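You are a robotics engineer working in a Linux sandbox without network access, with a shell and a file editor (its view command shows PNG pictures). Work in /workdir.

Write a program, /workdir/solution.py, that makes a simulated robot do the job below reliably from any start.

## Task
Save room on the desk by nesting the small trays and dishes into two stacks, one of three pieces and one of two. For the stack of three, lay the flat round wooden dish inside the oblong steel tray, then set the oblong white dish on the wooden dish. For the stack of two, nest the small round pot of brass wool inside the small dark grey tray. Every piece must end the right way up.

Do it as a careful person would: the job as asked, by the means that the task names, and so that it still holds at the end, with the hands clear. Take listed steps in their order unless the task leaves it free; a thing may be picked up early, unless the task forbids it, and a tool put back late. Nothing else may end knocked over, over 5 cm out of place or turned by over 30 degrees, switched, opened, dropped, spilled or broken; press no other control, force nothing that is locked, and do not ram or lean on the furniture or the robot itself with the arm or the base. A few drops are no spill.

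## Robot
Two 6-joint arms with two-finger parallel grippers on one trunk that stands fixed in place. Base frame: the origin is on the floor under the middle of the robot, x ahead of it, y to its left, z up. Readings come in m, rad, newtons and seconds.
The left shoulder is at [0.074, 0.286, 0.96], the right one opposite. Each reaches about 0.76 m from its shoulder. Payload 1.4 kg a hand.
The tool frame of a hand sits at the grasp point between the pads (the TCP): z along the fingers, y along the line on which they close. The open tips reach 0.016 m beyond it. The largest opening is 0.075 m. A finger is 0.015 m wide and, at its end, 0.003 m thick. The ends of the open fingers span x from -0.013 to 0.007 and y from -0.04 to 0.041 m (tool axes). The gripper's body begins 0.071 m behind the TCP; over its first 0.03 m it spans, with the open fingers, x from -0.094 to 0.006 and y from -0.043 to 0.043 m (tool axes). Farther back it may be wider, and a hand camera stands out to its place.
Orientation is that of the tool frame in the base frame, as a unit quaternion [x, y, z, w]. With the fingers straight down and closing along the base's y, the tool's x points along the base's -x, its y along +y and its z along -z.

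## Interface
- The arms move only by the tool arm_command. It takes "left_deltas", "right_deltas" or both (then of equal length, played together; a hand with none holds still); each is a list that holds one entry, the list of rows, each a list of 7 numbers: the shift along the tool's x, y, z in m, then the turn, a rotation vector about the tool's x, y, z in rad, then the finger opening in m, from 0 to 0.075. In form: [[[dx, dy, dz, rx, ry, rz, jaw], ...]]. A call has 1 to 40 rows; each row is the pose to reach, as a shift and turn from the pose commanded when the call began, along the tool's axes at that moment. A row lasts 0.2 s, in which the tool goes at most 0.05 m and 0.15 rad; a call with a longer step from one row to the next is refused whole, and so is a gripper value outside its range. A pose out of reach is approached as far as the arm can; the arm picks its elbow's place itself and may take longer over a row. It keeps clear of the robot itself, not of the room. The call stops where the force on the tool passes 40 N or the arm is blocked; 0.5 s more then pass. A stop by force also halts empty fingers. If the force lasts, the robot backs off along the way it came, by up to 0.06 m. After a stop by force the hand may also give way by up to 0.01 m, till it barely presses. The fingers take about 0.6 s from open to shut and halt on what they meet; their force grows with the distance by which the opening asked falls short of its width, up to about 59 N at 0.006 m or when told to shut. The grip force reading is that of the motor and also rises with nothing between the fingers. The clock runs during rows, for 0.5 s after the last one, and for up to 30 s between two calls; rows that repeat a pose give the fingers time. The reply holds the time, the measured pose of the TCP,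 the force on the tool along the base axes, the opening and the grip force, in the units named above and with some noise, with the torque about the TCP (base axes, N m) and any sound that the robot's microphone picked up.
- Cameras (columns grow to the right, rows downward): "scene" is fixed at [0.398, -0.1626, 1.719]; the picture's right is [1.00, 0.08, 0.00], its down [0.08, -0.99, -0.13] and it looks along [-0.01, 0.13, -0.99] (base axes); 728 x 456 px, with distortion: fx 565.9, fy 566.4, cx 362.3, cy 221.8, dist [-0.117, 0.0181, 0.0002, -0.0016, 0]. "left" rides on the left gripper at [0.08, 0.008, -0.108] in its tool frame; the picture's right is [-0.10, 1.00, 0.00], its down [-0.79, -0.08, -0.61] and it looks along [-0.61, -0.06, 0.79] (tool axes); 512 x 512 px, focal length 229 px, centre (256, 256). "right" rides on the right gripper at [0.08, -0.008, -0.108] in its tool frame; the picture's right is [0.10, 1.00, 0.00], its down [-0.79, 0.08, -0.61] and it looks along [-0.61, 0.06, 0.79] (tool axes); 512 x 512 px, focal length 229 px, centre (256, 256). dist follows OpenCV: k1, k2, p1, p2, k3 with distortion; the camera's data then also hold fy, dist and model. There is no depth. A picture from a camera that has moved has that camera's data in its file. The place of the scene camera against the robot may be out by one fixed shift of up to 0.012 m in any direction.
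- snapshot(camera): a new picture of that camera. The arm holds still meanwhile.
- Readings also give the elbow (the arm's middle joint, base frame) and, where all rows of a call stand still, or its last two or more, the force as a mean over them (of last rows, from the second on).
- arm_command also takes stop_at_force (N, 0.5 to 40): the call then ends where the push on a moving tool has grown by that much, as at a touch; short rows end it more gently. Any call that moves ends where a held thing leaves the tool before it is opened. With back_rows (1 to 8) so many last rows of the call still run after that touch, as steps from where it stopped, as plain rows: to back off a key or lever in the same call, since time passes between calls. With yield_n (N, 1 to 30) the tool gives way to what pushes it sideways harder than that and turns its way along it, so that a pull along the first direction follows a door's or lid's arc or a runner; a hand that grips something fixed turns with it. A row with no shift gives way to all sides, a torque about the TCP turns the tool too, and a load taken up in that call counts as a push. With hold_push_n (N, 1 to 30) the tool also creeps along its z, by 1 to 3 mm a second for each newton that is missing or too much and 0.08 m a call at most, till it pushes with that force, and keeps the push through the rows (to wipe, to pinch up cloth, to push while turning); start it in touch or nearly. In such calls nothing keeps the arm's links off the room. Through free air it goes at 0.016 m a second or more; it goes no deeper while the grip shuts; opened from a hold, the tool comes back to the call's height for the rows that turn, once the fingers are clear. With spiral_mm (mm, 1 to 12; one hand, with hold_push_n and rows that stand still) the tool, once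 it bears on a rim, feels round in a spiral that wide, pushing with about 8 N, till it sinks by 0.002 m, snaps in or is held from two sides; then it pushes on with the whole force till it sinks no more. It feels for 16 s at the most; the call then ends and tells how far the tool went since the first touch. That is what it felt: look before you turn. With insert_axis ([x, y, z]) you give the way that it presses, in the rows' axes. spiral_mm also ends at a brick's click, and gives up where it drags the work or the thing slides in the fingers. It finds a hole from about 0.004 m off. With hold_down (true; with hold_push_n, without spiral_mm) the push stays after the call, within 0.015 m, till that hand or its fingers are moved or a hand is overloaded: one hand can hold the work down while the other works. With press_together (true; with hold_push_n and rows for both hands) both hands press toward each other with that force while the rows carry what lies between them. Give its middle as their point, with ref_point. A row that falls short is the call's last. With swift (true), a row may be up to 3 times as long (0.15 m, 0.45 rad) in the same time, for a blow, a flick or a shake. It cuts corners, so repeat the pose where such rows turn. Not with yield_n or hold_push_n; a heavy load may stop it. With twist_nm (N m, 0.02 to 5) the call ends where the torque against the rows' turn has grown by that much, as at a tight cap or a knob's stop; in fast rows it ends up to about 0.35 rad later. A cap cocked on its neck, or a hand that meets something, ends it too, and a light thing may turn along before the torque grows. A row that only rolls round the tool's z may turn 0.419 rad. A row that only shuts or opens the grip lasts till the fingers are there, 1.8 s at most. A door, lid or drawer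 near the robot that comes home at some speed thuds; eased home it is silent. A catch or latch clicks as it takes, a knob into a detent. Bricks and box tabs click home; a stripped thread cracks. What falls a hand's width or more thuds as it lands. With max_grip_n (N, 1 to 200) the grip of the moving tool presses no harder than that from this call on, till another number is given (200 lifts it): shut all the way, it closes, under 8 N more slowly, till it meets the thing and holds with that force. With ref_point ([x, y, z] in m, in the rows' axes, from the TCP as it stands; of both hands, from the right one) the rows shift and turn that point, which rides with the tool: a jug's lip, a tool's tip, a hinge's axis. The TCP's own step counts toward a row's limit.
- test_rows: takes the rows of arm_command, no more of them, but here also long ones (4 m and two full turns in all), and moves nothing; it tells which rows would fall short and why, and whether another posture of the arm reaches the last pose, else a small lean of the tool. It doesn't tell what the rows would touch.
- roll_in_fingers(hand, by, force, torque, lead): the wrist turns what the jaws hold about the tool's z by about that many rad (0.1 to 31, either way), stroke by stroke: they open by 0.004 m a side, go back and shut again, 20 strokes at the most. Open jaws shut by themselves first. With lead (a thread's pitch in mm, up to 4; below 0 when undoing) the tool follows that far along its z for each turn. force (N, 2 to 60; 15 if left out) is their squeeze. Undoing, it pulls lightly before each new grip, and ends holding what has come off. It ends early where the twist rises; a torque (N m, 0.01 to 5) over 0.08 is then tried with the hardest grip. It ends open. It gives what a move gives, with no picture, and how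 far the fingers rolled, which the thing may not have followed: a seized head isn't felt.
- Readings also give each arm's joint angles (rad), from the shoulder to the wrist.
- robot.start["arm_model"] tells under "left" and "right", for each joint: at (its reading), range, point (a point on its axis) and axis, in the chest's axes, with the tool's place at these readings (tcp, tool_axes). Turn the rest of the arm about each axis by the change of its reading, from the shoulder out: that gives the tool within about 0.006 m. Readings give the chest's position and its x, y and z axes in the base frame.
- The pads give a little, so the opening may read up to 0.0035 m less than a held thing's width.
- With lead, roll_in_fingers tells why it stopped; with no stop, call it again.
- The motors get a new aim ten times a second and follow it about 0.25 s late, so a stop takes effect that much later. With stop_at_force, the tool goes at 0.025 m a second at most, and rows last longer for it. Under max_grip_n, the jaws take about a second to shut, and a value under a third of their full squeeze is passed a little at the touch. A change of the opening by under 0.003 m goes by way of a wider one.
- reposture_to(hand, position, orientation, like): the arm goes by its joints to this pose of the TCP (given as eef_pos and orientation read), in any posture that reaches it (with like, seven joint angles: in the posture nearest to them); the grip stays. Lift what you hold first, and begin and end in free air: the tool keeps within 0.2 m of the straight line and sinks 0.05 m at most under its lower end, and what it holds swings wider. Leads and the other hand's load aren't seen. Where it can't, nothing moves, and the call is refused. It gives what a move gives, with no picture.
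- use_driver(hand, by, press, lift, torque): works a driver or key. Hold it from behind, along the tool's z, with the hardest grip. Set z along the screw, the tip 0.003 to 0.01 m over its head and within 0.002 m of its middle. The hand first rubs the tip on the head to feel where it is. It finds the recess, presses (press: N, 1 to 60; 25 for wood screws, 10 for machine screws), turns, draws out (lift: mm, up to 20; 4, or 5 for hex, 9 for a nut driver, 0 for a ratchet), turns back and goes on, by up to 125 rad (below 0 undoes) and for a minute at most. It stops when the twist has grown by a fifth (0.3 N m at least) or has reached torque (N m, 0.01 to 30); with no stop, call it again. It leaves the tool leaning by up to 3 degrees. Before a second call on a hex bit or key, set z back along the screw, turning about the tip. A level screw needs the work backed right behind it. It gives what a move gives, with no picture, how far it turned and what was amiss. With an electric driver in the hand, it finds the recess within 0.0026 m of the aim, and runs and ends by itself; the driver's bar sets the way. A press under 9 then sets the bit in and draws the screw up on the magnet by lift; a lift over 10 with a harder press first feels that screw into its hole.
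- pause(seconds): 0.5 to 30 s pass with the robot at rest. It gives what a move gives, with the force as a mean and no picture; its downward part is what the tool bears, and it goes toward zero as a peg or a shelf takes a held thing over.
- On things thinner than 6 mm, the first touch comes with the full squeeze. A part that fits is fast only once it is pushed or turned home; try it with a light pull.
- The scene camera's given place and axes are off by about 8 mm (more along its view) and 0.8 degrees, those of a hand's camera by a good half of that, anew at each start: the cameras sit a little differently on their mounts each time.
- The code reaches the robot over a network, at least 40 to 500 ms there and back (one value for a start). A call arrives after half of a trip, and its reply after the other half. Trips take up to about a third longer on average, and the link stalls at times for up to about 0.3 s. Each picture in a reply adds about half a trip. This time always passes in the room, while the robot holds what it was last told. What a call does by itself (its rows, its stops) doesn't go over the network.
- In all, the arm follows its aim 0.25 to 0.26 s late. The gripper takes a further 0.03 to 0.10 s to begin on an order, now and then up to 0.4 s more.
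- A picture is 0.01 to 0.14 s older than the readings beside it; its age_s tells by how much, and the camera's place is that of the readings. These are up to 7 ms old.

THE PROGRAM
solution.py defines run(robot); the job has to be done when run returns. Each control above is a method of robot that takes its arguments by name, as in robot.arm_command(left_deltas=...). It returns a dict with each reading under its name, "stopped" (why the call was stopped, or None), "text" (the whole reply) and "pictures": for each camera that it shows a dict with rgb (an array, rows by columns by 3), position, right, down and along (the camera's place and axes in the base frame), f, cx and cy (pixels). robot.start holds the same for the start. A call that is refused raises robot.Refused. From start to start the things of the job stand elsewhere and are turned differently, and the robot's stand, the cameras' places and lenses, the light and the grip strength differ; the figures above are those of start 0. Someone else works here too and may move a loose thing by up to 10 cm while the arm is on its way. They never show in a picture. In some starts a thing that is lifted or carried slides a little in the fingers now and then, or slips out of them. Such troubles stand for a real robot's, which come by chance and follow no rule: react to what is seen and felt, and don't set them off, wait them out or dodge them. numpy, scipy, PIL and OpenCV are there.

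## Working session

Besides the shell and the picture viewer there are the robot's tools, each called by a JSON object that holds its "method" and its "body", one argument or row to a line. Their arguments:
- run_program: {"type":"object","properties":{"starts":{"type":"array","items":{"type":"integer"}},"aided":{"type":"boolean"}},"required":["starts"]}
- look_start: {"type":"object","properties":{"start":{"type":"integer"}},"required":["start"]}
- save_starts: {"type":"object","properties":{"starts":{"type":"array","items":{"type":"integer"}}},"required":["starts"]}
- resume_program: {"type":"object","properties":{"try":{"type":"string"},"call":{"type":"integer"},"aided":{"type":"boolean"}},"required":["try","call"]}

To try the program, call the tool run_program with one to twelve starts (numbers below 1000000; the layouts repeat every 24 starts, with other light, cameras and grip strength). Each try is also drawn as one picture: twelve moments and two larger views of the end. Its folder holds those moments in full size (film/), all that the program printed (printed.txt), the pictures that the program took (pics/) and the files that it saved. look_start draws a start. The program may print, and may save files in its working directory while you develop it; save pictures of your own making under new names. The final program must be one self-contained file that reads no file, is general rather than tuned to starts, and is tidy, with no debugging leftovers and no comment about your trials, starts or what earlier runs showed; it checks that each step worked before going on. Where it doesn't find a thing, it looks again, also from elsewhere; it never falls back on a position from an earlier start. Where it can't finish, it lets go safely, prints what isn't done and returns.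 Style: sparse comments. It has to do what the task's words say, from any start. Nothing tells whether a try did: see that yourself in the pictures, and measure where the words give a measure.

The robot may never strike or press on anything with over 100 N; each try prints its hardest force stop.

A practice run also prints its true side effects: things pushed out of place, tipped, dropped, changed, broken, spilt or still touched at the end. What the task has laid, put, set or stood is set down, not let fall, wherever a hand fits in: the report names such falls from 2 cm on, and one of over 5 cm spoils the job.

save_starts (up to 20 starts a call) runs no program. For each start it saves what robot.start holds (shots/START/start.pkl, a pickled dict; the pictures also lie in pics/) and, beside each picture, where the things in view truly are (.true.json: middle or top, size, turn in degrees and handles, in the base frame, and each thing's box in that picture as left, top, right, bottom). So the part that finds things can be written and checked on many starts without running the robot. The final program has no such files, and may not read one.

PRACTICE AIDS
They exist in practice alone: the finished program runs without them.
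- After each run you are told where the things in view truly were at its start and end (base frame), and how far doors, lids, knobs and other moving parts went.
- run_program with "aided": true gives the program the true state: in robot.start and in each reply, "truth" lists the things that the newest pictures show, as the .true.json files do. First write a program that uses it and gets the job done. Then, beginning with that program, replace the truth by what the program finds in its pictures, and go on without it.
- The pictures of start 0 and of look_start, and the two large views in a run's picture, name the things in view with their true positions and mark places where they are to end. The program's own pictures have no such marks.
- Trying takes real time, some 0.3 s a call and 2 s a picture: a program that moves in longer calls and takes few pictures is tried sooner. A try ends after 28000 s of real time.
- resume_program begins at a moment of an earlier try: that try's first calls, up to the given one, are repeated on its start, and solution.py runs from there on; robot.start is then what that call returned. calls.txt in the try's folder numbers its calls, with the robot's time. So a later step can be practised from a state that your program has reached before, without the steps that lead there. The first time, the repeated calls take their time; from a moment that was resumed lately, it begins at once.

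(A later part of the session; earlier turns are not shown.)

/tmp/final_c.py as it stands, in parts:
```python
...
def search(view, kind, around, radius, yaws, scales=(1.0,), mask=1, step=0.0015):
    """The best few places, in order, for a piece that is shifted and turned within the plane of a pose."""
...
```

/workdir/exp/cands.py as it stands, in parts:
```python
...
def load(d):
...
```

{"method": "run_program", "body": {
  "starts": [3012,3013,3014,3015,3016,3017,3018,3019,3020,3021,3022,3023],
  "aided": false
}}

```text
start 3012: the program ran to its end; ended at 234 s after 123 calls; force stops 0; side effects: none; picture: runs/039_start3012/film.png
truly, at the start (base frame, m): small wooden dish middle [0.556, -0.24, 0.753], turned -70.0 degrees; steel rod tray middle [0.496, 0.113, 0.76], turned -130.0 degrees; weighing dish middle [0.281, 0.105, 0.757], turned -36.0 degrees; brass wool tip cleaner middle [0.416, -0.119, 0.76], turned -146.0 degrees; small grey tray middle [0.549, -0.071, 0.757], turned 115.0 degrees; solder wire reel middle [0.315, 0.322, 0.764], turned -45.0 degrees; small copper square middle [0.449, 0.279, 0.764], turned -37.0 degrees; heatproof tile middle [0.449, 0.279, 0.756], turned -45.0 degrees; rechargeable battery middle [0.177, 0.318, 0.757], turned -45.0 degrees; soldering iron lead middle [0.294, 0.443, 0.757]; mobile phone middle [0.633, 0.088, 0.754], turned -52.0 degrees; soldering iron middle [0.468, 0.487, 0.788], turned -45.0 degrees; soldering iron rest middle [0.449, 0.47, 0.772], turned -45.0 degrees
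truly, at the end (base frame, m): steel rod tray middle [0.499, 0.111, 0.76], turned -129.0 degrees; weighing dish middle [0.499, 0.115, 0.771], turned 50.0 degrees; brass wool tip cleaner middle [0.548, -0.073, 0.764], turned -178.0 degrees; small grey tray middle [0.549, -0.071, 0.757], turned 115.0 degrees; soldering iron lead middle [0.294, 0.443, 0.757]; soldering heat dial middle [0.359, 0.563, 0.79], turned to 0.0 degrees (shut 0.0, open 240.0); solder wire reel middle [0.315, 0.322, 0.764], turned -45.0 degrees; soldering station switch middle [0.4, 0.535, 0.786], turned to -11.0 degrees (shut -11.0, open 11.0); soldering iron middle [0.468, 0.487, 0.788], turned -45.0 degrees; rechargeable battery middle [0.177, 0.318, 0.757], turned -45.0 degrees; soldering iron rest middle [0.449, 0.47, 0.772], turned -45.0 degrees; soldering station middle [0.421, 0.605, 0.797], turned -45.0 degrees; small copper square middle [0.449, 0.279, 0.764], turned -37.0 degrees; heatproof tile middle [0.449, 0.279, 0.756], turned -45.0 degrees; soldering station plug middle [0.511, 0.709, 0.842], turned -45.0 degrees; soldering station cord middle [0.51, 0.667, 0.768]
truly, parts that move: soldering heat dial turns from 0 (shut) to 240 (open) degrees: 0 at the start, 0 to 0 on the way, 0 at the end; soldering station switch turns from -11 (shut) to 11 (open) degrees: -11 at the start, -11 to -11 on the way, -11 at the end
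Both stacks are done.

start 3013: the program ran to its end; ended at 179 s after 109 calls; force stops 0; side effects: none; picture: runs/039_start3013/film.png
truly, at the start (base frame, m): small wooden dish middle [0.552, -0.177, 0.753], turned -56.0 degrees; steel rod tray middle [0.438, 0.106, 0.76], turned -144.0 degrees; weighing dish middle [0.264, 0.154, 0.757], turned -13.0 degrees; brass wool tip cleaner middle [0.496, -0.06, 0.76], turned -19.0 degrees; small grey tray middle [0.615, -0.049, 0.757], turned -45.0 degrees; solder wire reel middle [0.35, 0.357, 0.764], turned -45.0 degrees; rechargeable battery middle [0.177, 0.318, 0.757], turned -45.0 degrees; rechargeable battery middle [0.212, 0.354, 0.757], turned -45.0 degrees; small copper square middle [0.484, 0.315, 0.764], turned -37.0 degrees; heatproof tile middle [0.484, 0.315, 0.756], turned -45.0 degrees; soldering iron lead middle [0.329, 0.478, 0.757]; mobile phone middle [0.668, 0.124, 0.754], turned -52.0 degrees
truly, at the end (base frame, m): steel rod tray middle [0.439, 0.106, 0.76], turned -144.0 degrees; weighing dish middle [0.441, 0.108, 0.771], turned 36.0 degrees; brass wool tip cleaner middle [0.619, -0.048, 0.764], turned -24.0 degrees; small grey tray middle [0.615, -0.049, 0.757], turned -45.0 degrees; soldering iron lead middle [0.329, 0.478, 0.757]; solder wire reel middle [0.35, 0.357, 0.764], turned -45.0 degrees; rechargeable battery middle [0.212, 0.354, 0.757], turned -45.0 degrees; rechargeable battery middle [0.177, 0.318, 0.757], turned -45.0 degrees; soldering heat dial middle [0.395, 0.599, 0.79], turned to 0.0 degrees (shut 0.0, open 240.0); soldering iron middle [0.503, 0.522, 0.788], turned -45.0 degrees; soldering station switch middle [0.435, 0.57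, 0.786], turned to -11.0 degrees (shut -11.0, open 11.0); soldering iron rest middle [0.484, 0.506, 0.772], turned -45.0 degrees; small copper square middle [0.484, 0.315, 0.764], turned -37.0 degrees; heatproof tile middle [0.484, 0.315, 0.756], turned -45.0 degrees; soldering station middle [0.456, 0.64, 0.797], turned -45.0 degrees; battery charger middle [0.647, 0.463, 0.763], turned -45.0 degrees
truly, parts that move: soldering heat dial turns from 0 (shut) to 240 (open) degrees: 0 at the start, 0 to 0 on the way, 0 at the end; soldering station switch turns from -11 (shut) to 11 (open) degrees: -11 at the start, -11 to -11 on the way, -11 at the end
Both stacks are done.

start 3014: the program ran to its end; ended at 258 s after 115 calls; force stops 0; side effects: none; picture: runs/039_start3014/film.png
truly, at the start (base frame, m): small wooden dish middle [0.634, -0.255, 0.753], turned 102.0 degrees; steel rod tray middle [0.499, 0.085, 0.76], turned 127.0 degrees; weighing dish middle [0.332, 0.0, 0.757], turned 127.0 degrees; brass wool tip cleaner middle [0.486, -0.149, 0.76], turned -119.0 degrees; small grey tray middle [0.577, -0.028, 0.757], turned -145.0 degrees; rechargeable battery middle [0.141, 0.283, 0.757], turned -45.0 degrees; rechargeable battery middle [0.177, 0.318, 0.757], turned -45.0 degrees; rechargeable battery middle [0.212, 0.353, 0.757], turned -45.0 degrees; solder wire reel middle [0.35, 0.357, 0.764], turned -45.0 degrees; small copper square middle [0.484, 0.315, 0.764], turned -37.0 degrees; heatproof tile middle [0.484, 0.315, 0.756], turned -45.0 degrees
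truly, at the end (base frame, m): small wooden dish middle [0.493, 0.077, 0.757], turned 140.0 degrees; steel rod tray middle [0.494, 0.081, 0.76], turned 128.0 degrees; weighing dish middle [0.499, 0.08, 0.771], turned 128.0 degrees; brass wool tip cleaner middle [0.577, -0.027, 0.764], turned -126.0 degrees; small grey tray middle [0.577, -0.028, 0.757], turned -145.0 degrees; solder wire reel middle [0.35, 0.357, 0.764], turned -45.0 degrees; soldering iron lead middle [0.329, 0.478, 0.757]; rechargeable battery middle [0.212, 0.353, 0.757], turned -45.0 degrees; rechargeable battery middle [0.177, 0.318, 0.757], turned -45.0 degrees; soldering iron middle [0.503, 0.522, 0.788], turned -45.0 degrees; soldering heat dial middle [0.395, 0.598, 0.79], turned to 0.0 degrees (shut 0.0, open 240.0); soldering station switch middle [0.436, 0.57, 0.786], turned to -11.0 degrees (shut -11.0, open 11.0); small copper square middle [0.484, 0.315, 0.764], turned -37.0 degrees; soldering iron rest middle [0.484, 0.506, 0.772], turned -45.0 degrees; rechargeable battery middle [0.141, 0.283, 0.757], turned -45.0 degrees; heatproof tile middle [0.484, 0.315, 0.756], turned -45.0 degrees
truly, parts that move: soldering heat dial turns from 0 (shut) to 240 (open) degrees: 0 at the start, 0 to 0 on the way, 0 at the end; soldering station switch turns from -11 (shut) to 11 (open) degrees: -11 at the start, -11 to -11 on the way, -11 at the end
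Setback: the white dish slipped.
Both stacks are done.

start 3015: the program ran to its end; ended at 194 s after 101 calls; force stops 0; side effects: none; picture: runs/039_start3015/film.png
truly, at the start (base frame, m): small wooden dish middle [0.577, -0.198, 0.753], turned -104.0 degrees; steel rod tray middle [0.521, 0.045, 0.76], turned 164.0 degrees; weighing dish middle [0.369, 0.163, 0.757], turned -118.0 degrees; brass wool tip cleaner middle [0.411, -0.053, 0.76], turned 173.0 degrees; small grey tray middle [0.651, -0.085, 0.757], turned -45.0 degrees; solder wire reel middle [0.385, 0.322, 0.764], turned -45.0 degrees; rechargeable battery middle [0.212, 0.283, 0.757], turned -45.0 degrees; rechargeable battery middle [0.248, 0.318, 0.757], turned -45.0 degrees; rechargeable battery middle [0.177, 0.247, 0.757], turned -45.0 degrees; small copper square middle [0.52, 0.279, 0.764], turned -37.0 degrees; heatproof tile middle [0.52, 0.279, 0.756], turned -45.0 degrees; soldering iron lead middle [0.364, 0.443, 0.757]; soldering iron middle [0.539, 0.487, 0.788], turned -45.0 degrees; soldering iron rest middle [0.52, 0.47, 0.772], turned -45.0 degrees; mobile phone middle [0.704, 0.088, 0.754], turned -52.0 degrees; soldering station switch middle [0.471, 0.535, 0.786], turned to -11.0 degrees (shut -11.0, open 11.0)
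truly, at the end (base frame, m): steel rod tray middle [0.521, 0.045, 0.76], turned 164.0 degrees; weighing dish middle [0.527, 0.042, 0.772], turned 164.0 degrees; brass wool tip cleaner middle [0.65, -0.086, 0.764], turned 158.0 degrees; small grey tray middle [0.651, -0.085, 0.757], turned -45.0 degrees; soldering iron lead middle [0.364, 0.443, 0.757]; rechargeable battery middle [0.248, 0.318, 0.757], turned -45.0 degrees; solder wire reel middle [0.385, 0.322, 0.764], turned -45.0 degrees; rechargeable battery middle [0.212, 0.283, 0.757], turned -45.0 degrees; soldering iron middle [0.539, 0.487, 0.788], turned -45.0 degrees; rechargeable battery middle [0.177, 0.247, 0.757], turned -45.0 degrees; soldering station middle [0.491, 0.605, 0.797], turned -45.0 degrees; soldering iron rest middle [0.52, 0.47, 0.772], turned -45.0 degrees; small copper square middle [0.52, 0.279, 0.764], turned -37.0 degrees; heatproof tile middle [0.52, 0.279, 0.756], turned -45.0 degrees; soldering station plug middle [0.582, 0.709, 0.842], turned -45.0 degrees; soldering station cord middle [0.58, 0.667, 0.768]
truly, parts that move: soldering station switch turns from -11 (shut) to 11 (open) degrees: -11 at the start, -11 to -11 on the way, -11 at the end; soldering heat dial turns from 0 (shut) to 240 (open) degrees: 0 at the start, 0 to 0 on the way, 0 at the end
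Both stacks are done.

start 3016: the program ran to its end; ended at 244 s after 117 calls; force stops 0; side effects: none; picture: runs/039_start3016/film.png
truly, at the start (base frame, m): small wooden dish middle [0.663, -0.187, 0.753], turned 155.0 degrees; steel rod tray middle [0.54, 0.156, 0.76], turned -128.0 degrees; weighing dish middle [0.382, 0.085, 0.757], turned 169.0 degrees; brass wool tip cleaner middle [0.583, -0.119, 0.76], turned 74.0 degrees; small grey tray middle [0.552, -0.01, 0.757], turned 48.0 degrees; solder wire reel middle [0.35, 0.357, 0.764], turned -45.0 degrees; small copper square middle [0.484, 0.315, 0.764], turned -37.0 degrees; heatproof tile middle [0.484, 0.315, 0.756], turned -45.0 degrees; rechargeable battery middle [0.212, 0.353, 0.757], turned -45.0 degrees; mobile phone middle [0.668, 0.124, 0.754], turned -52.0 degrees; soldering iron lead middle [0.329, 0.478, 0.757]
truly, at the end (base frame, m): steel rod tray middle [0.538, 0.157, 0.76], turned -128.0 degrees; weighing dish middle [0.544, 0.159, 0.771], turned -128.0 degrees; brass wool tip cleaner middle [0.549, -0.008, 0.764], turned 88.0 degrees; small grey tray middle [0.549, -0.01, 0.757], turned 52.0 degrees; solder wire reel middle [0.35, 0.357, 0.764], turned -45.0 degrees; soldering iron lead middle [0.329, 0.478, 0.757]; rechargeable battery middle [0.212, 0.353, 0.757], turned -45.0 degrees; rechargeable battery middle [0.177, 0.318, 0.757], turned -45.0 degrees; soldering iron middle [0.503, 0.522, 0.788], turned -45.0 degrees; soldering heat dial middle [0.395, 0.598, 0.79], turned to 0.0 degrees (shut 0.0, open 240.0); soldering station switch middle [0.436, 0.57, 0.786], turned to -11.0 degrees (shut -11.0, open 11.0); soldering iron rest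 middle [0.484, 0.506, 0.772], turned -45.0 degrees; small copper square middle [0.484, 0.315, 0.764], turned -37.0 degrees; rechargeable battery middle [0.141, 0.283, 0.757], turned -45.0 degrees; heatproof tile middle [0.484, 0.315, 0.756], turned -45.0 degrees; soldering station middle [0.456, 0.64, 0.797], turned -45.0 degrees
truly, parts that move: soldering heat dial turns from 0 (shut) to 240 (open) degrees: 0 at the start, 0 to 0 on the way, 0 at the end; soldering station switch turns from -11 (shut) to 11 (open) degrees: -11 at the start, -11 to -11 on the way, -11 at the end
Both stacks are done.

start 3017: the program ran to its end; ended at 194 s after 107 calls; force stops 0; side effects: none; picture: runs/039_start3017/film.png
truly, at the start (base frame, m): small wooden dish middle [0.518, -0.252, 0.753], turned 4.0 degrees; steel rod tray middle [0.482, 0.11, 0.76], turned -146.0 degrees; weighing dish middle [0.264, 0.021, 0.757], turned -113.0 degrees; brass wool tip cleaner middle [0.459, -0.166, 0.76], turned -63.0 degrees; small grey tray middle [0.538, -0.093, 0.757], turned 40.0 degrees; solder wire reel middle [0.315, 0.322, 0.764], turned -45.0 degrees; small copper square middle [0.449, 0.279, 0.764], turned -37.0 degrees; heatproof tile middle [0.449, 0.279, 0.756], turned -45.0 degrees; rechargeable battery middle [0.177, 0.318, 0.757], turned -45.0 degrees; mobile phone middle [0.633, 0.088, 0.754], turned -52.0 degrees; soldering iron lead middle [0.294, 0.443, 0.757]; soldering iron middle [0.468, 0.487, 0.788], turned -45.0 degrees; soldering iron rest middle [0.449, 0.47, 0.772], turned -45.0 degrees
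truly, at the end (base frame, m): steel rod tray middle [0.482, 0.11, 0.76], turned -147.0 degrees; weighing dish middle [0.486, 0.113, 0.771], turned 34.0 degrees; brass wool tip cleaner middle [0.533, -0.096, 0.764], turned 6.0 degrees; small grey tray middle [0.538, -0.093, 0.757], turned 40.0 degrees; soldering iron lead middle [0.294, 0.443, 0.757]; solder wire reel middle [0.315, 0.322, 0.764], turned -45.0 degrees; soldering station switch middle [0.4, 0.535, 0.786], turned to -11.0 degrees (shut -11.0, open 11.0); soldering iron middle [0.468, 0.487, 0.788], turned -45.0 degrees; rechargeable battery middle [0.177, 0.318, 0.757], turned -45.0 degrees; soldering iron rest middle [0.449, 0.47, 0.772], turned -45.0 degrees; soldering station middle [0.421, 0.605, 0.797], turned -45.0 degrees; small copper square middle [0.449, 0.279, 0.764], turned -37.0 degrees; heatproof tile middle [0.449, 0.279, 0.756], turned -45.0 degrees; soldering station plug middle [0.511, 0.709, 0.842], turned -45.0 degrees; battery charger middle [0.612, 0.428, 0.763], turned -45.0 degrees; soldering station cord middle [0.51, 0.667, 0.768]
truly, parts that move: soldering heat dial turns from 0 (shut) to 240 (open) degrees: 0 at the start, 0 to 0 on the way, 0 at the end; soldering station switch turns from -11 (shut) to 11 (open) degrees: -11 at the start, -11 to -11 on the way, -11 at the end
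Both stacks are done.

start 3018: the program ran to its end; ended at 175 s after 101 calls; force stops 0; side effects: none; picture: runs/039_start3018/film.png
truly, at the start (base frame, m): small wooden dish middle [0.583, -0.192, 0.753], turned -111.0 degrees; steel rod tray middle [0.51, 0.091, 0.76], turned 137.0 degrees; weighing dish middle [0.317, 0.163, 0.757], turned 165.0 degrees; brass wool tip cleaner middle [0.458, -0.127, 0.76], turned -4.0 degrees; small grey tray middle [0.637, -0.087, 0.757], turned -143.0 degrees; solder wire reel middle [0.35, 0.357, 0.764], turned -45.0 degrees; rechargeable battery middle [0.177, 0.318, 0.757], turned -45.0 degrees; rechargeable battery middle [0.212, 0.353, 0.757], turned -45.0 degrees; small copper square middle [0.484, 0.315, 0.764], turned -37.0 degrees; heatproof tile middle [0.484, 0.315, 0.756], turned -45.0 degrees; soldering iron lead middle [0.329, 0.478, 0.757]; mobile phone middle [0.668, 0.124, 0.754], turned -52.0 degrees; soldering iron middle [0.503, 0.522, 0.788], turned -45.0 degrees
truly, at the end (base frame, m): steel rod tray middle [0.514, 0.095, 0.76], turned 138.0 degrees; weighing dish middle [0.515, 0.09, 0.771], turned 138.0 degrees; brass wool tip cleaner middle [0.637, -0.086, 0.764], turned -21.0 degrees; small grey tray middle [0.637, -0.087, 0.757], turned -143.0 degrees; solder wire reel middle [0.35, 0.357, 0.764], turned -45.0 degrees; soldering iron lead middle [0.329, 0.478, 0.757]; rechargeable battery middle [0.212, 0.353, 0.757], turned -45.0 degrees; soldering iron middle [0.503, 0.522, 0.788], turned -45.0 degrees; rechargeable battery middle [0.177, 0.318, 0.757], turned -45.0 degrees; soldering station switch middle [0.436, 0.57, 0.786], turned to -11.0 degrees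 (shut -11.0, open 11.0); soldering iron rest middle [0.484, 0.506, 0.772], turned -45.0 degrees; small copper square middle [0.484, 0.315, 0.764], turned -37.0 degrees; heatproof tile middle [0.484, 0.315, 0.756], turned -45.0 degrees; soldering station middle [0.456, 0.64, 0.797], turned -45.0 degrees; battery charger middle [0.647, 0.463, 0.763], turned -45.0 degrees; soldering station plug middle [0.547, 0.745, 0.842], turned -45.0 degrees
truly, parts that move: soldering heat dial turns from 0 (shut) to 240 (open) degrees: 0 at the start, 0 to 0 on the way, 0 at the end; soldering station switch turns from -11 (shut) to 11 (open) degrees: -11 at the start, -11 to -11 on the way, -11 at the end
Both stacks are done.

start 3019: the program ran to its end; ended at 175 s after 99 calls; force stops 0; side effects: none; picture: runs/039_start3019/film.png
truly, at the start (base frame, m): small wooden dish middle [0.624, -0.2, 0.753], turned -138.0 degrees; steel rod tray middle [0.535, 0.01, 0.76], turned -52.0 degrees; weighing dish middle [0.351, 0.109, 0.757], turned 162.0 degrees; brass wool tip cleaner middle [0.476, -0.09, 0.76], turned -171.0 degrees; small grey tray middle [0.64, -0.083, 0.757], turned 137.0 degrees; rechargeable battery middle [0.177, 0.247, 0.757], turned -45.0 degrees; rechargeable battery middle [0.212, 0.283, 0.757], turned -45.0 degrees; rechargeable battery middle [0.248, 0.318, 0.757], turned -45.0 degrees; solder wire reel middle [0.385, 0.322, 0.764], turned -45.0 degrees; small copper square middle [0.52, 0.279, 0.764], turned -37.0 degrees; heatproof tile middle [0.52, 0.279, 0.756], turned -45.0 degrees
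truly, at the end (base frame, m): steel rod tray middle [0.534, 0.01, 0.76], turned -52.0 degrees; weighing dish middle [0.536, 0.009, 0.771], turned 128.0 degrees; brass wool tip cleaner middle [0.645, -0.083, 0.764], turned -178.0 degrees; small grey tray middle [0.64, -0.083, 0.757], turned 137.0 degrees; soldering iron lead middle [0.364, 0.443, 0.757]; solder wire reel middle [0.385, 0.322, 0.764], turned -45.0 degrees; rechargeable battery middle [0.248, 0.318, 0.757], turned -45.0 degrees; rechargeable battery middle [0.212, 0.283, 0.757], turned -45.0 degrees; soldering heat dial middle [0.43, 0.563, 0.79], turned to 0.0 degrees (shut 0.0, open 240.0); soldering station switch middle [0.471, 0.535, 0.786], turned to -11.0 degrees (shut -11.0, open 11.0); soldering iron middle [0.539, 0.487, 0.788], turned -45.0 degrees; rechargeable battery middle [0.177, 0.247, 0.757], turned -45.0 degrees; soldering iron rest middle [0.52, 0.47, 0.772], turned -45.0 degrees; soldering station middle [0.491, 0.605, 0.797], turned -45.0 degrees; small copper square middle [0.52, 0.279, 0.764], turned -37.0 degrees; heatproof tile middle [0.52, 0.279, 0.756], turned -45.0 degrees
truly, parts that move: soldering station switch turns from -11 (shut) to 11 (open) degrees: -11 at the start, -11 to -11 on the way, -11 at the end; soldering heat dial turns from 0 (shut) to 240 (open) degrees: 0 at the start, 0 to 0 on the way, 0 at the end
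Both stacks are done.

start 3020: the program ran to its end; ended at 223 s after 106 calls; force stops 0; side effects: none; picture: runs/039_start3020/film.png
truly, at the start (base frame, m): small wooden dish middle [0.586, -0.209, 0.753], turned -51.0 degrees; steel rod tray middle [0.491, 0.097, 0.76], turned -48.0 degrees; weighing dish middle [0.347, 0.03, 0.757], turned 39.0 degrees; brass wool tip cleaner middle [0.506, -0.129, 0.76], turned -167.0 degrees; small grey tray middle [0.593, -0.004, 0.757], turned 137.0 degrees; rechargeable battery middle [0.177, 0.247, 0.757], turned -45.0 degrees; rechargeable battery middle [0.212, 0.283, 0.757], turned -45.0 degrees; solder wire reel middle [0.385, 0.322, 0.764], turned -45.0 degrees; rechargeable battery middle [0.248, 0.318, 0.757], turned -45.0 degrees; small copper square middle [0.52, 0.279, 0.764], turned -37.0 degrees; heatproof tile middle [0.52, 0.279, 0.756], turned -45.0 degrees; soldering iron lead middle [0.364, 0.443, 0.757]; mobile phone middle [0.704, 0.088, 0.754], turned -52.0 degrees
truly, at the end (base frame, m): steel rod tray middle [0.491, 0.097, 0.76], turned -48.0 degrees; weighing dish middle [0.495, 0.093, 0.771], turned -48.0 degrees; brass wool tip cleaner middle [0.595, -0.002, 0.764], turned -158.0 degrees; small grey tray middle [0.593, -0.004, 0.757], turned 137.0 degrees; soldering iron lead middle [0.364, 0.443, 0.757]; solder wire reel middle [0.385, 0.322, 0.764], turned -45.0 degrees; rechargeable battery middle [0.248, 0.318, 0.757], turned -45.0 degrees; soldering heat dial middle [0.43, 0.563, 0.79], turned to 0.0 degrees (shut 0.0, open 240.0); rechargeable battery middle [0.212, 0.283, 0.757], turned -45.0 degrees; soldering station switch middle [0.471,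 0.535, 0.786], turned to -11.0 degrees (shut -11.0, open 11.0); soldering iron middle [0.539, 0.487, 0.788], turned -45.0 degrees; rechargeable battery middle [0.177, 0.247, 0.757], turned -45.0 degrees; soldering iron rest middle [0.52, 0.47, 0.772], turned -45.0 degrees; soldering station middle [0.491, 0.605, 0.797], turned -45.0 degrees; small copper square middle [0.52, 0.279, 0.764], turned -37.0 degrees; heatproof tile middle [0.52, 0.279, 0.756], turned -45.0 degrees
truly, parts that move: soldering heat dial turns from 0 (shut) to 240 (open) degrees: 0 at the start, 0 to 0 on the way, 0 at the end; soldering station switch turns from -11 (shut) to 11 (open) degrees: -11 at the start, -11 to -11 on the way, -11 at the end
Both stacks are done.

start 3021: the program ran to its end; ended at 204 s after 96 calls; force stops 0; side effects: none; picture: runs/039_start3021/film.png
truly, at the start (base frame, m): small wooden dish middle [0.572, -0.172, 0.753], turned 42.0 degrees; steel rod tray middle [0.485, 0.06, 0.76], turned 136.0 degrees; weighing dish middle [0.3, 0.097, 0.757], turned -35.0 degrees; brass wool tip cleaner middle [0.487, -0.081, 0.76], turned 122.0 degrees; small grey tray middle [0.587, -0.039, 0.757], turned 159.0 degrees; solder wire reel middle [0.35, 0.357, 0.764], turned -45.0 degrees; small copper square middle [0.484, 0.315, 0.764], turned -37.0 degrees; heatproof tile middle [0.484, 0.315, 0.756], turned -45.0 degrees; rechargeable battery middle [0.177, 0.318, 0.757], turned -45.0 degrees; rechargeable battery middle [0.212, 0.354, 0.757], turned -45.0 degrees; soldering iron lead middle [0.329, 0.478, 0.757]; mobile phone middle [0.668, 0.124, 0.754], turned -52.0 degrees; soldering iron middle [0.503, 0.522, 0.788],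 turned -45.0 degrees; soldering iron rest middle [0.484, 0.506, 0.772], turned -45.0 degrees; soldering station switch middle [0.435, 0.57, 0.786], turned to -11.0 degrees (shut -11.0, open 11.0)
truly, at the end (base frame, m): steel rod tray middle [0.485, 0.06, 0.76], turned 136.0 degrees; weighing dish middle [0.491, 0.055, 0.772], turned -44.0 degrees; brass wool tip cleaner middle [0.586, -0.04, 0.764], turned 121.0 degrees; small grey tray middle [0.587, -0.039, 0.757], turned 159.0 degrees; solder wire reel middle [0.35, 0.357, 0.764], turned -45.0 degrees; soldering iron lead middle [0.329, 0.478, 0.757]; rechargeable battery middle [0.212, 0.354, 0.757], turned -45.0 degrees; soldering iron middle [0.503, 0.522, 0.788], turned -45.0 degrees; soldering heat dial middle [0.395, 0.599, 0.79], turned to 0.0 degrees (shut 0.0, open 240.0); soldering station switch middle [0.435, 0.57, 0.786], turned to -11.0 degrees (shut -11.0, open 11.0); rechargeable battery middle [0.177, 0.318, 0.757], turned -45.0 degrees; soldering iron rest middle [0.484, 0.506, 0.772], turned -45.0 degrees; small copper square middle [0.484, 0.315, 0.764], turned -37.0 degrees; heatproof tile middle [0.484, 0.315, 0.756], turned -45.0 degrees; soldering station middle [0.456, 0.64, 0.797], turned -45.0 degrees; battery charger middle [0.647, 0.463, 0.763], turned -45.0 degrees
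truly, parts that move: soldering station switch turns from -11 (shut) to 11 (open) degrees: -11 at the start, -11 to -11 on the way, -11 at the end; soldering heat dial turns from 0 (shut) to 240 (open) degrees: 0 at the start, 0 to 0 on the way, 0 at the end
Both stacks are done.

start 3022: the program ran to its end; ended at 177 s after 93 calls; force stops 0; side effects: none; picture: runs/039_start3022/film.png
truly, at the start (base frame, m): small wooden dish middle [0.511, -0.184, 0.753], turned 130.0 degrees; steel rod tray middle [0.458, 0.089, 0.76], turned -48.0 degrees; weighing dish middle [0.235, 0.151, 0.757], turned -127.0 degrees; brass wool tip cleaner middle [0.386, -0.006, 0.76], turned -50.0 degrees; small grey tray middle [0.535, -0.052, 0.757], turned 5.0 degrees; rechargeable battery middle [0.141, 0.353, 0.757], turned -45.0 degrees; solder wire reel middle [0.315, 0.392, 0.764], turned -45.0 degrees; rechargeable battery middle [0.177, 0.389, 0.757], turned -45.0 degrees; small copper square middle [0.449, 0.35, 0.764], turned -37.0 degrees; heatproof tile middle [0.449, 0.35, 0.756], turned -45.0 degrees
truly, at the end (base frame, m): steel rod tray middle [0.458, 0.089, 0.76], turned -48.0 degrees; weighing dish middle [0.459, 0.084, 0.771], turned -47.0 degrees; brass wool tip cleaner middle [0.535, -0.053, 0.764], turned -35.0 degrees; small grey tray middle [0.535, -0.052, 0.757], turned 5.0 degrees; rechargeable battery middle [0.177, 0.389, 0.757], turned -45.0 degrees; small copper square middle [0.449, 0.35, 0.764], turned -37.0 degrees; heatproof tile middle [0.449, 0.35, 0.756], turned -45.0 degrees; rechargeable battery middle [0.141, 0.353, 0.757], turned -45.0 degrees
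truly, parts that move: soldering station switch turns from -11 (shut) to 11 (open) degrees: -11 at the start, -11 to -11 on the way, -11 at the end; soldering heat dial turns from 0 (shut) to 240 (open) degrees: 0 at the start, 0 to 0 on the way, 0 at the end
Both stacks are done.

start 3023: the program ran to its end; ended at 188 s after 100 calls; force stops 0; side effects: none; picture: runs/039_start3023/film.png
truly, at the start (base frame, m): small wooden dish middle [0.66, -0.24, 0.753], turned 37.0 degrees; steel rod tray middle [0.53, 0.091, 0.76], turned 54.0 degrees; weighing dish middle [0.346, 0.104, 0.757], turned 130.0 degrees; brass wool tip cleaner middle [0.521, -0.194, 0.76], turned 149.0 degrees; small grey tray middle [0.597, -0.064, 0.757], turned -36.0 degrees; rechargeable battery middle [0.177, 0.247, 0.757], turned -45.0 degrees; rechargeable battery middle [0.212, 0.283, 0.757], turned -45.0 degrees; solder wire reel middle [0.385, 0.322, 0.764], turned -45.0 degrees; rechargeable battery middle [0.248, 0.318, 0.757], turned -45.0 degrees; small copper square middle [0.52, 0.279, 0.764], turned -37.0 degrees; heatproof tile middle [0.52, 0.279, 0.756], turned -45.0 degrees; soldering iron lead middle [0.364, 0.443, 0.757]; mobile phone middle [0.704, 0.088, 0.754], turned -52.0 degrees
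truly, at the end (base frame, m): steel rod tray middle [0.53, 0.091, 0.76], turned 54.0 degrees; weighing dish middle [0.534, 0.094, 0.771], turned -126.0 degrees; brass wool tip cleaner middle [0.599, -0.063, 0.764], turned 160.0 degrees; small grey tray middle [0.597, -0.064, 0.757], turned -36.0 degrees; soldering iron lead middle [0.364, 0.443, 0.757]; rechargeable battery middle [0.248, 0.318, 0.757], turned -45.0 degrees; solder wire reel middle [0.385, 0.322, 0.764], turned -45.0 degrees; soldering heat dial middle [0.43, 0.563, 0.79], turned to 0.0 degrees (shut 0.0, open 240.0); rechargeable battery middle [0.212, 0.283, 0.757], turned -45.0 degrees; soldering station switch middle [0.471, 0.535, 0.786], turned to -11.0 degrees (shut -11.0, open 11.0); soldering iron middle [0.539, 0.487, 0.788], turned -45.0 degrees; rechargeable battery middle [0.177, 0.247, 0.757], turned -45.0 degrees; soldering station middle [0.491, 0.605, 0.797], turned -45.0 degrees; soldering iron rest middle [0.52, 0.47, 0.772], turned -45.0 degrees; small copper square middle [0.52, 0.279, 0.764], turned -37.0 degrees; heatproof tile middle [0.52, 0.279, 0.756], turned -45.0 degrees
truly, parts that move: soldering heat dial turns from 0 (shut) to 240 (open) degrees: 0 at the start, 0 to 0 on the way, 0 at the end; soldering station switch turns from -11 (shut) to 11 (open) degrees: -11 at the start, -11 to -11 on the way, -11 at the end
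Both stacks are done.
```

View /workdir/runs/039_start3014/film.png

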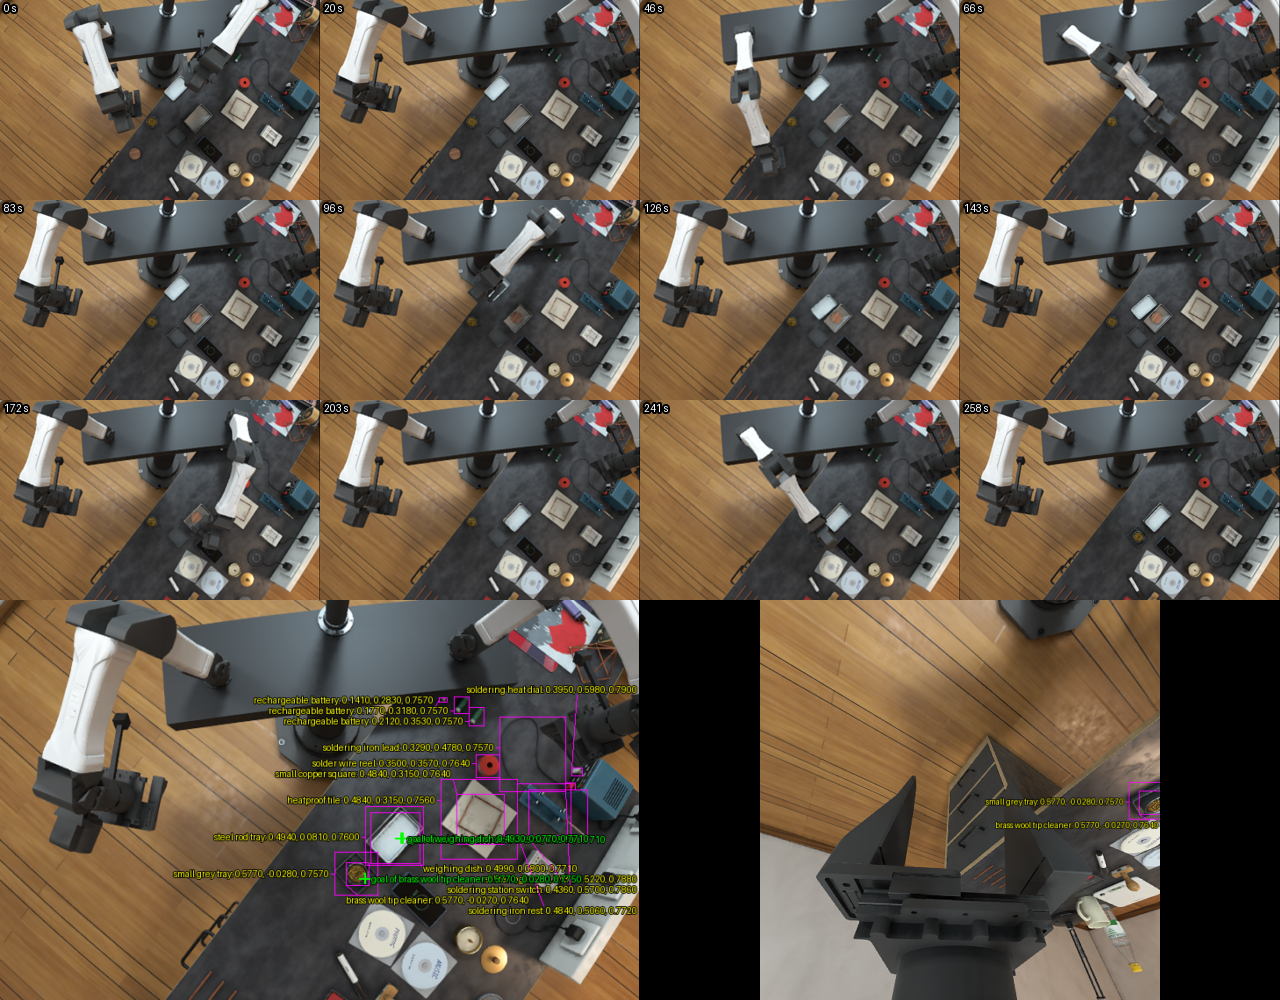

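```bash
cd /workdir && ls runs/039_start3014 runs/039_start3014/film && cat runs/039_start3014/printed.txt && cut -c1-150 runs/039_start3014/calls.txt | sed -n 40,90p
```

```text
runs/039_start3014:
calls.txt
film
film.png
pics
printed.txt
solution.py

runs/039_start3014/film:
00_0s.png
01_20s.png
02_46s.png
03_66s.png
04_83s.png
05_96s.png
06_126s.png
07_143s.png
08_172s.png
09_203s.png
10_241s.png
11_258s.png
Setback: the white dish slipped.
Both stacks are done.
40 101.0 s snapshot
41 103.2 s arm_command
42 105.6 s arm_command
43 106.1 s snapshot
44 108.0 s arm_command
45 110.4 s arm_command
46 110.9 s snapshot
47 113.9 s arm_command
48 115.4 s arm_command
49 118.0 s arm_command
50 119.7 s arm_command
51 121.7 s arm_command
52 126.1 s arm_command
53 126.6 s snapshot
54 141.3 s snapshot
55 142.9 s snapshot
56 148.7 s arm_command
57 149.3 s snapshot
58 153.2 s arm_command
59 153.6 s snapshot
60 156.8 s arm_command
61 157.2 s snapshot
62 160.8 s arm_command
63 163.1 s arm_command
64 163.6 s snapshot
65 165.7 s arm_command
66 168.1 s arm_command
67 168.5 s snapshot
68 172.0 s arm_command
69 172.5 s snapshot
70 175.6 s arm_command
71 176.1 s snapshot
72 178.5 s arm_command
73 179.0 s snapshot
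74 181.7 s arm_command
75 182.2 s snapshot
76 184.7 s arm_command
77 185.3 s snapshot
78 188.1 s arm_command
79 190.7 s arm_command
80 192.4 s arm_command
81 194.4 s arm_command
82 194.9 s snapshot
83 197.5 s arm_command
84 198.0 s snapshot
85 202.6 s arm_command
86 203.1 s snapshot
87 209.3 s arm_command
88 209.8 s snapshot
89 213.2 s arm_command
90 213.7 s snapshot
```

```bash
cd /workdir && cat > exp/endsheet.py <<'E'
import sys,glob,json,re,cv2,numpy as np
run=sys.argv[1]
ends={3012:(.499,.111,.549,-.071),3013:(.439,.106,.615,-.049),3014:(.494,.081,.577,-.028),3015:(.521,.045,.651,-.085),3016:(.538,.157,.549,-.01),3017:(.482,.11,.538,-.093),3018:(.514,.095,.637,-.087),3019:(.534,.01,.64,-.083),3020:(.491,.097,.593,-.004),3021:(.485,.06,.587,-.039),3022:(.458,.089,.535,-.052),3023:(.53,.091,.597,-.064)}
def crop(f,x,y,h=52):
    j=json.load(open(f[:-4]+'.json')); j=j.get('camera',j) if isinstance(j.get('camera',None),dict) else j
    p=np.array([x,y,.765])-j['position']
    u=j['cx']+j['f']*p@j['right']/(p@j['along']); v=j['cy']+j['f']*p@j['down']/(p@j['along'])
    im=cv2.imread(f); c=cv2.getRectSubPix(im,(2*h,2*h),(float(u),float(v)))
    return cv2.resize(c,(200,200),interpolation=cv2.INTER_CUBIC)
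rows=[]
for s,(x,y,gx,gy) in ends.items():
    d=glob.glob(f'runs/{run}_start{s}')[0]
    fs=sorted(glob.glob(d+'/pics/*_scene.png'))
    nums=[int(re.search(r'(\d+)_scene',f).group(1)) for f in fs]
    # last scene picture before the white dish is placed: take the second picture of the last pair of consecutive ones
    pairs=[i for i in range(1,len(fs)) if nums[i]-nums[i-1]==1]
    mid=fs[pairs[-1]]
    r=np.hstack([crop(mid,x,y),crop(fs[-1],x,y),crop(fs[-1],gx,gy)])
    cv2.putText(r,str(s),(3,14),0,.5,(0,255,255),1)
    rows.append(r)
sheet=np.hstack([np.vstack(rows[:6]),np.vstack(rows[6:])])
cv2.imwrite('viz/endsheet_039.png',sheet)
E
python exp/endsheet.py 039 && echo ok
```

```text
ok
```

View /workdir/viz/endsheet_039.png

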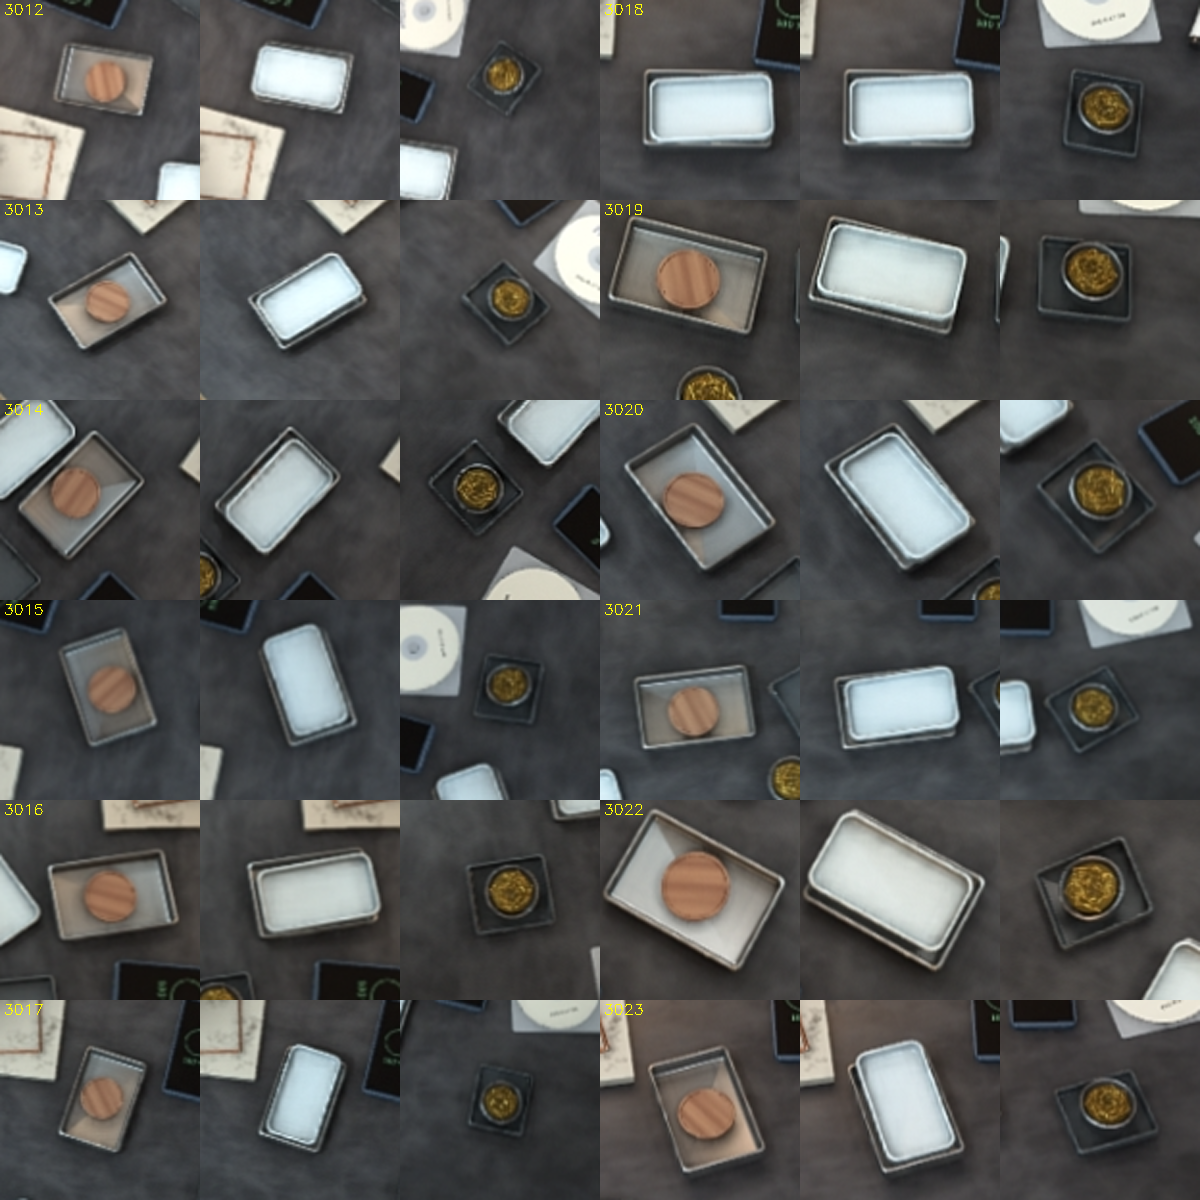

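```bash
cd /workdir && ls runs/039_start3018/pics/*_scene.png && python - <<'E'
import glob,json,cv2,numpy as np
fs=sorted(glob.glob('runs/039_start3018/pics/*_scene.png'))
out=[]
for f in fs:
    j=json.load(open(f[:-4]+'.json')); j=j.get('camera',j) if isinstance(j.get('camera',None),dict) else j
    p=np.array([.514,.095,.765])-j['position']
    u=j['cx']+j['f']*p@j['right']/(p@j['along']); v=j['cy']+j['f']*p@j['down']/(p@j['along'])
    c=cv2.resize(cv2.getRectSubPix(cv2.imread(f),(110,110),(float(u),float(v))),(160,160),interpolation=cv2.INTER_CUBIC)
    cv2.putText(c,f[-13:-10],(3,14),0,.5,(0,255,255),1); out.append(c)
cv2.imwrite('viz/end_3018.png',np.hstack(out))
E
```

```text
runs/039_start3018/pics/000_scene.png
runs/039_start3018/pics/003_scene.png
runs/039_start3018/pics/004_scene.png
runs/039_start3018/pics/042_scene.png
runs/039_start3018/pics/043_scene.png
runs/039_start3018/pics/085_scene.png
runs/039_start3018/pics/086_scene.png
runs/039_start3018/pics/121_scene.png
```

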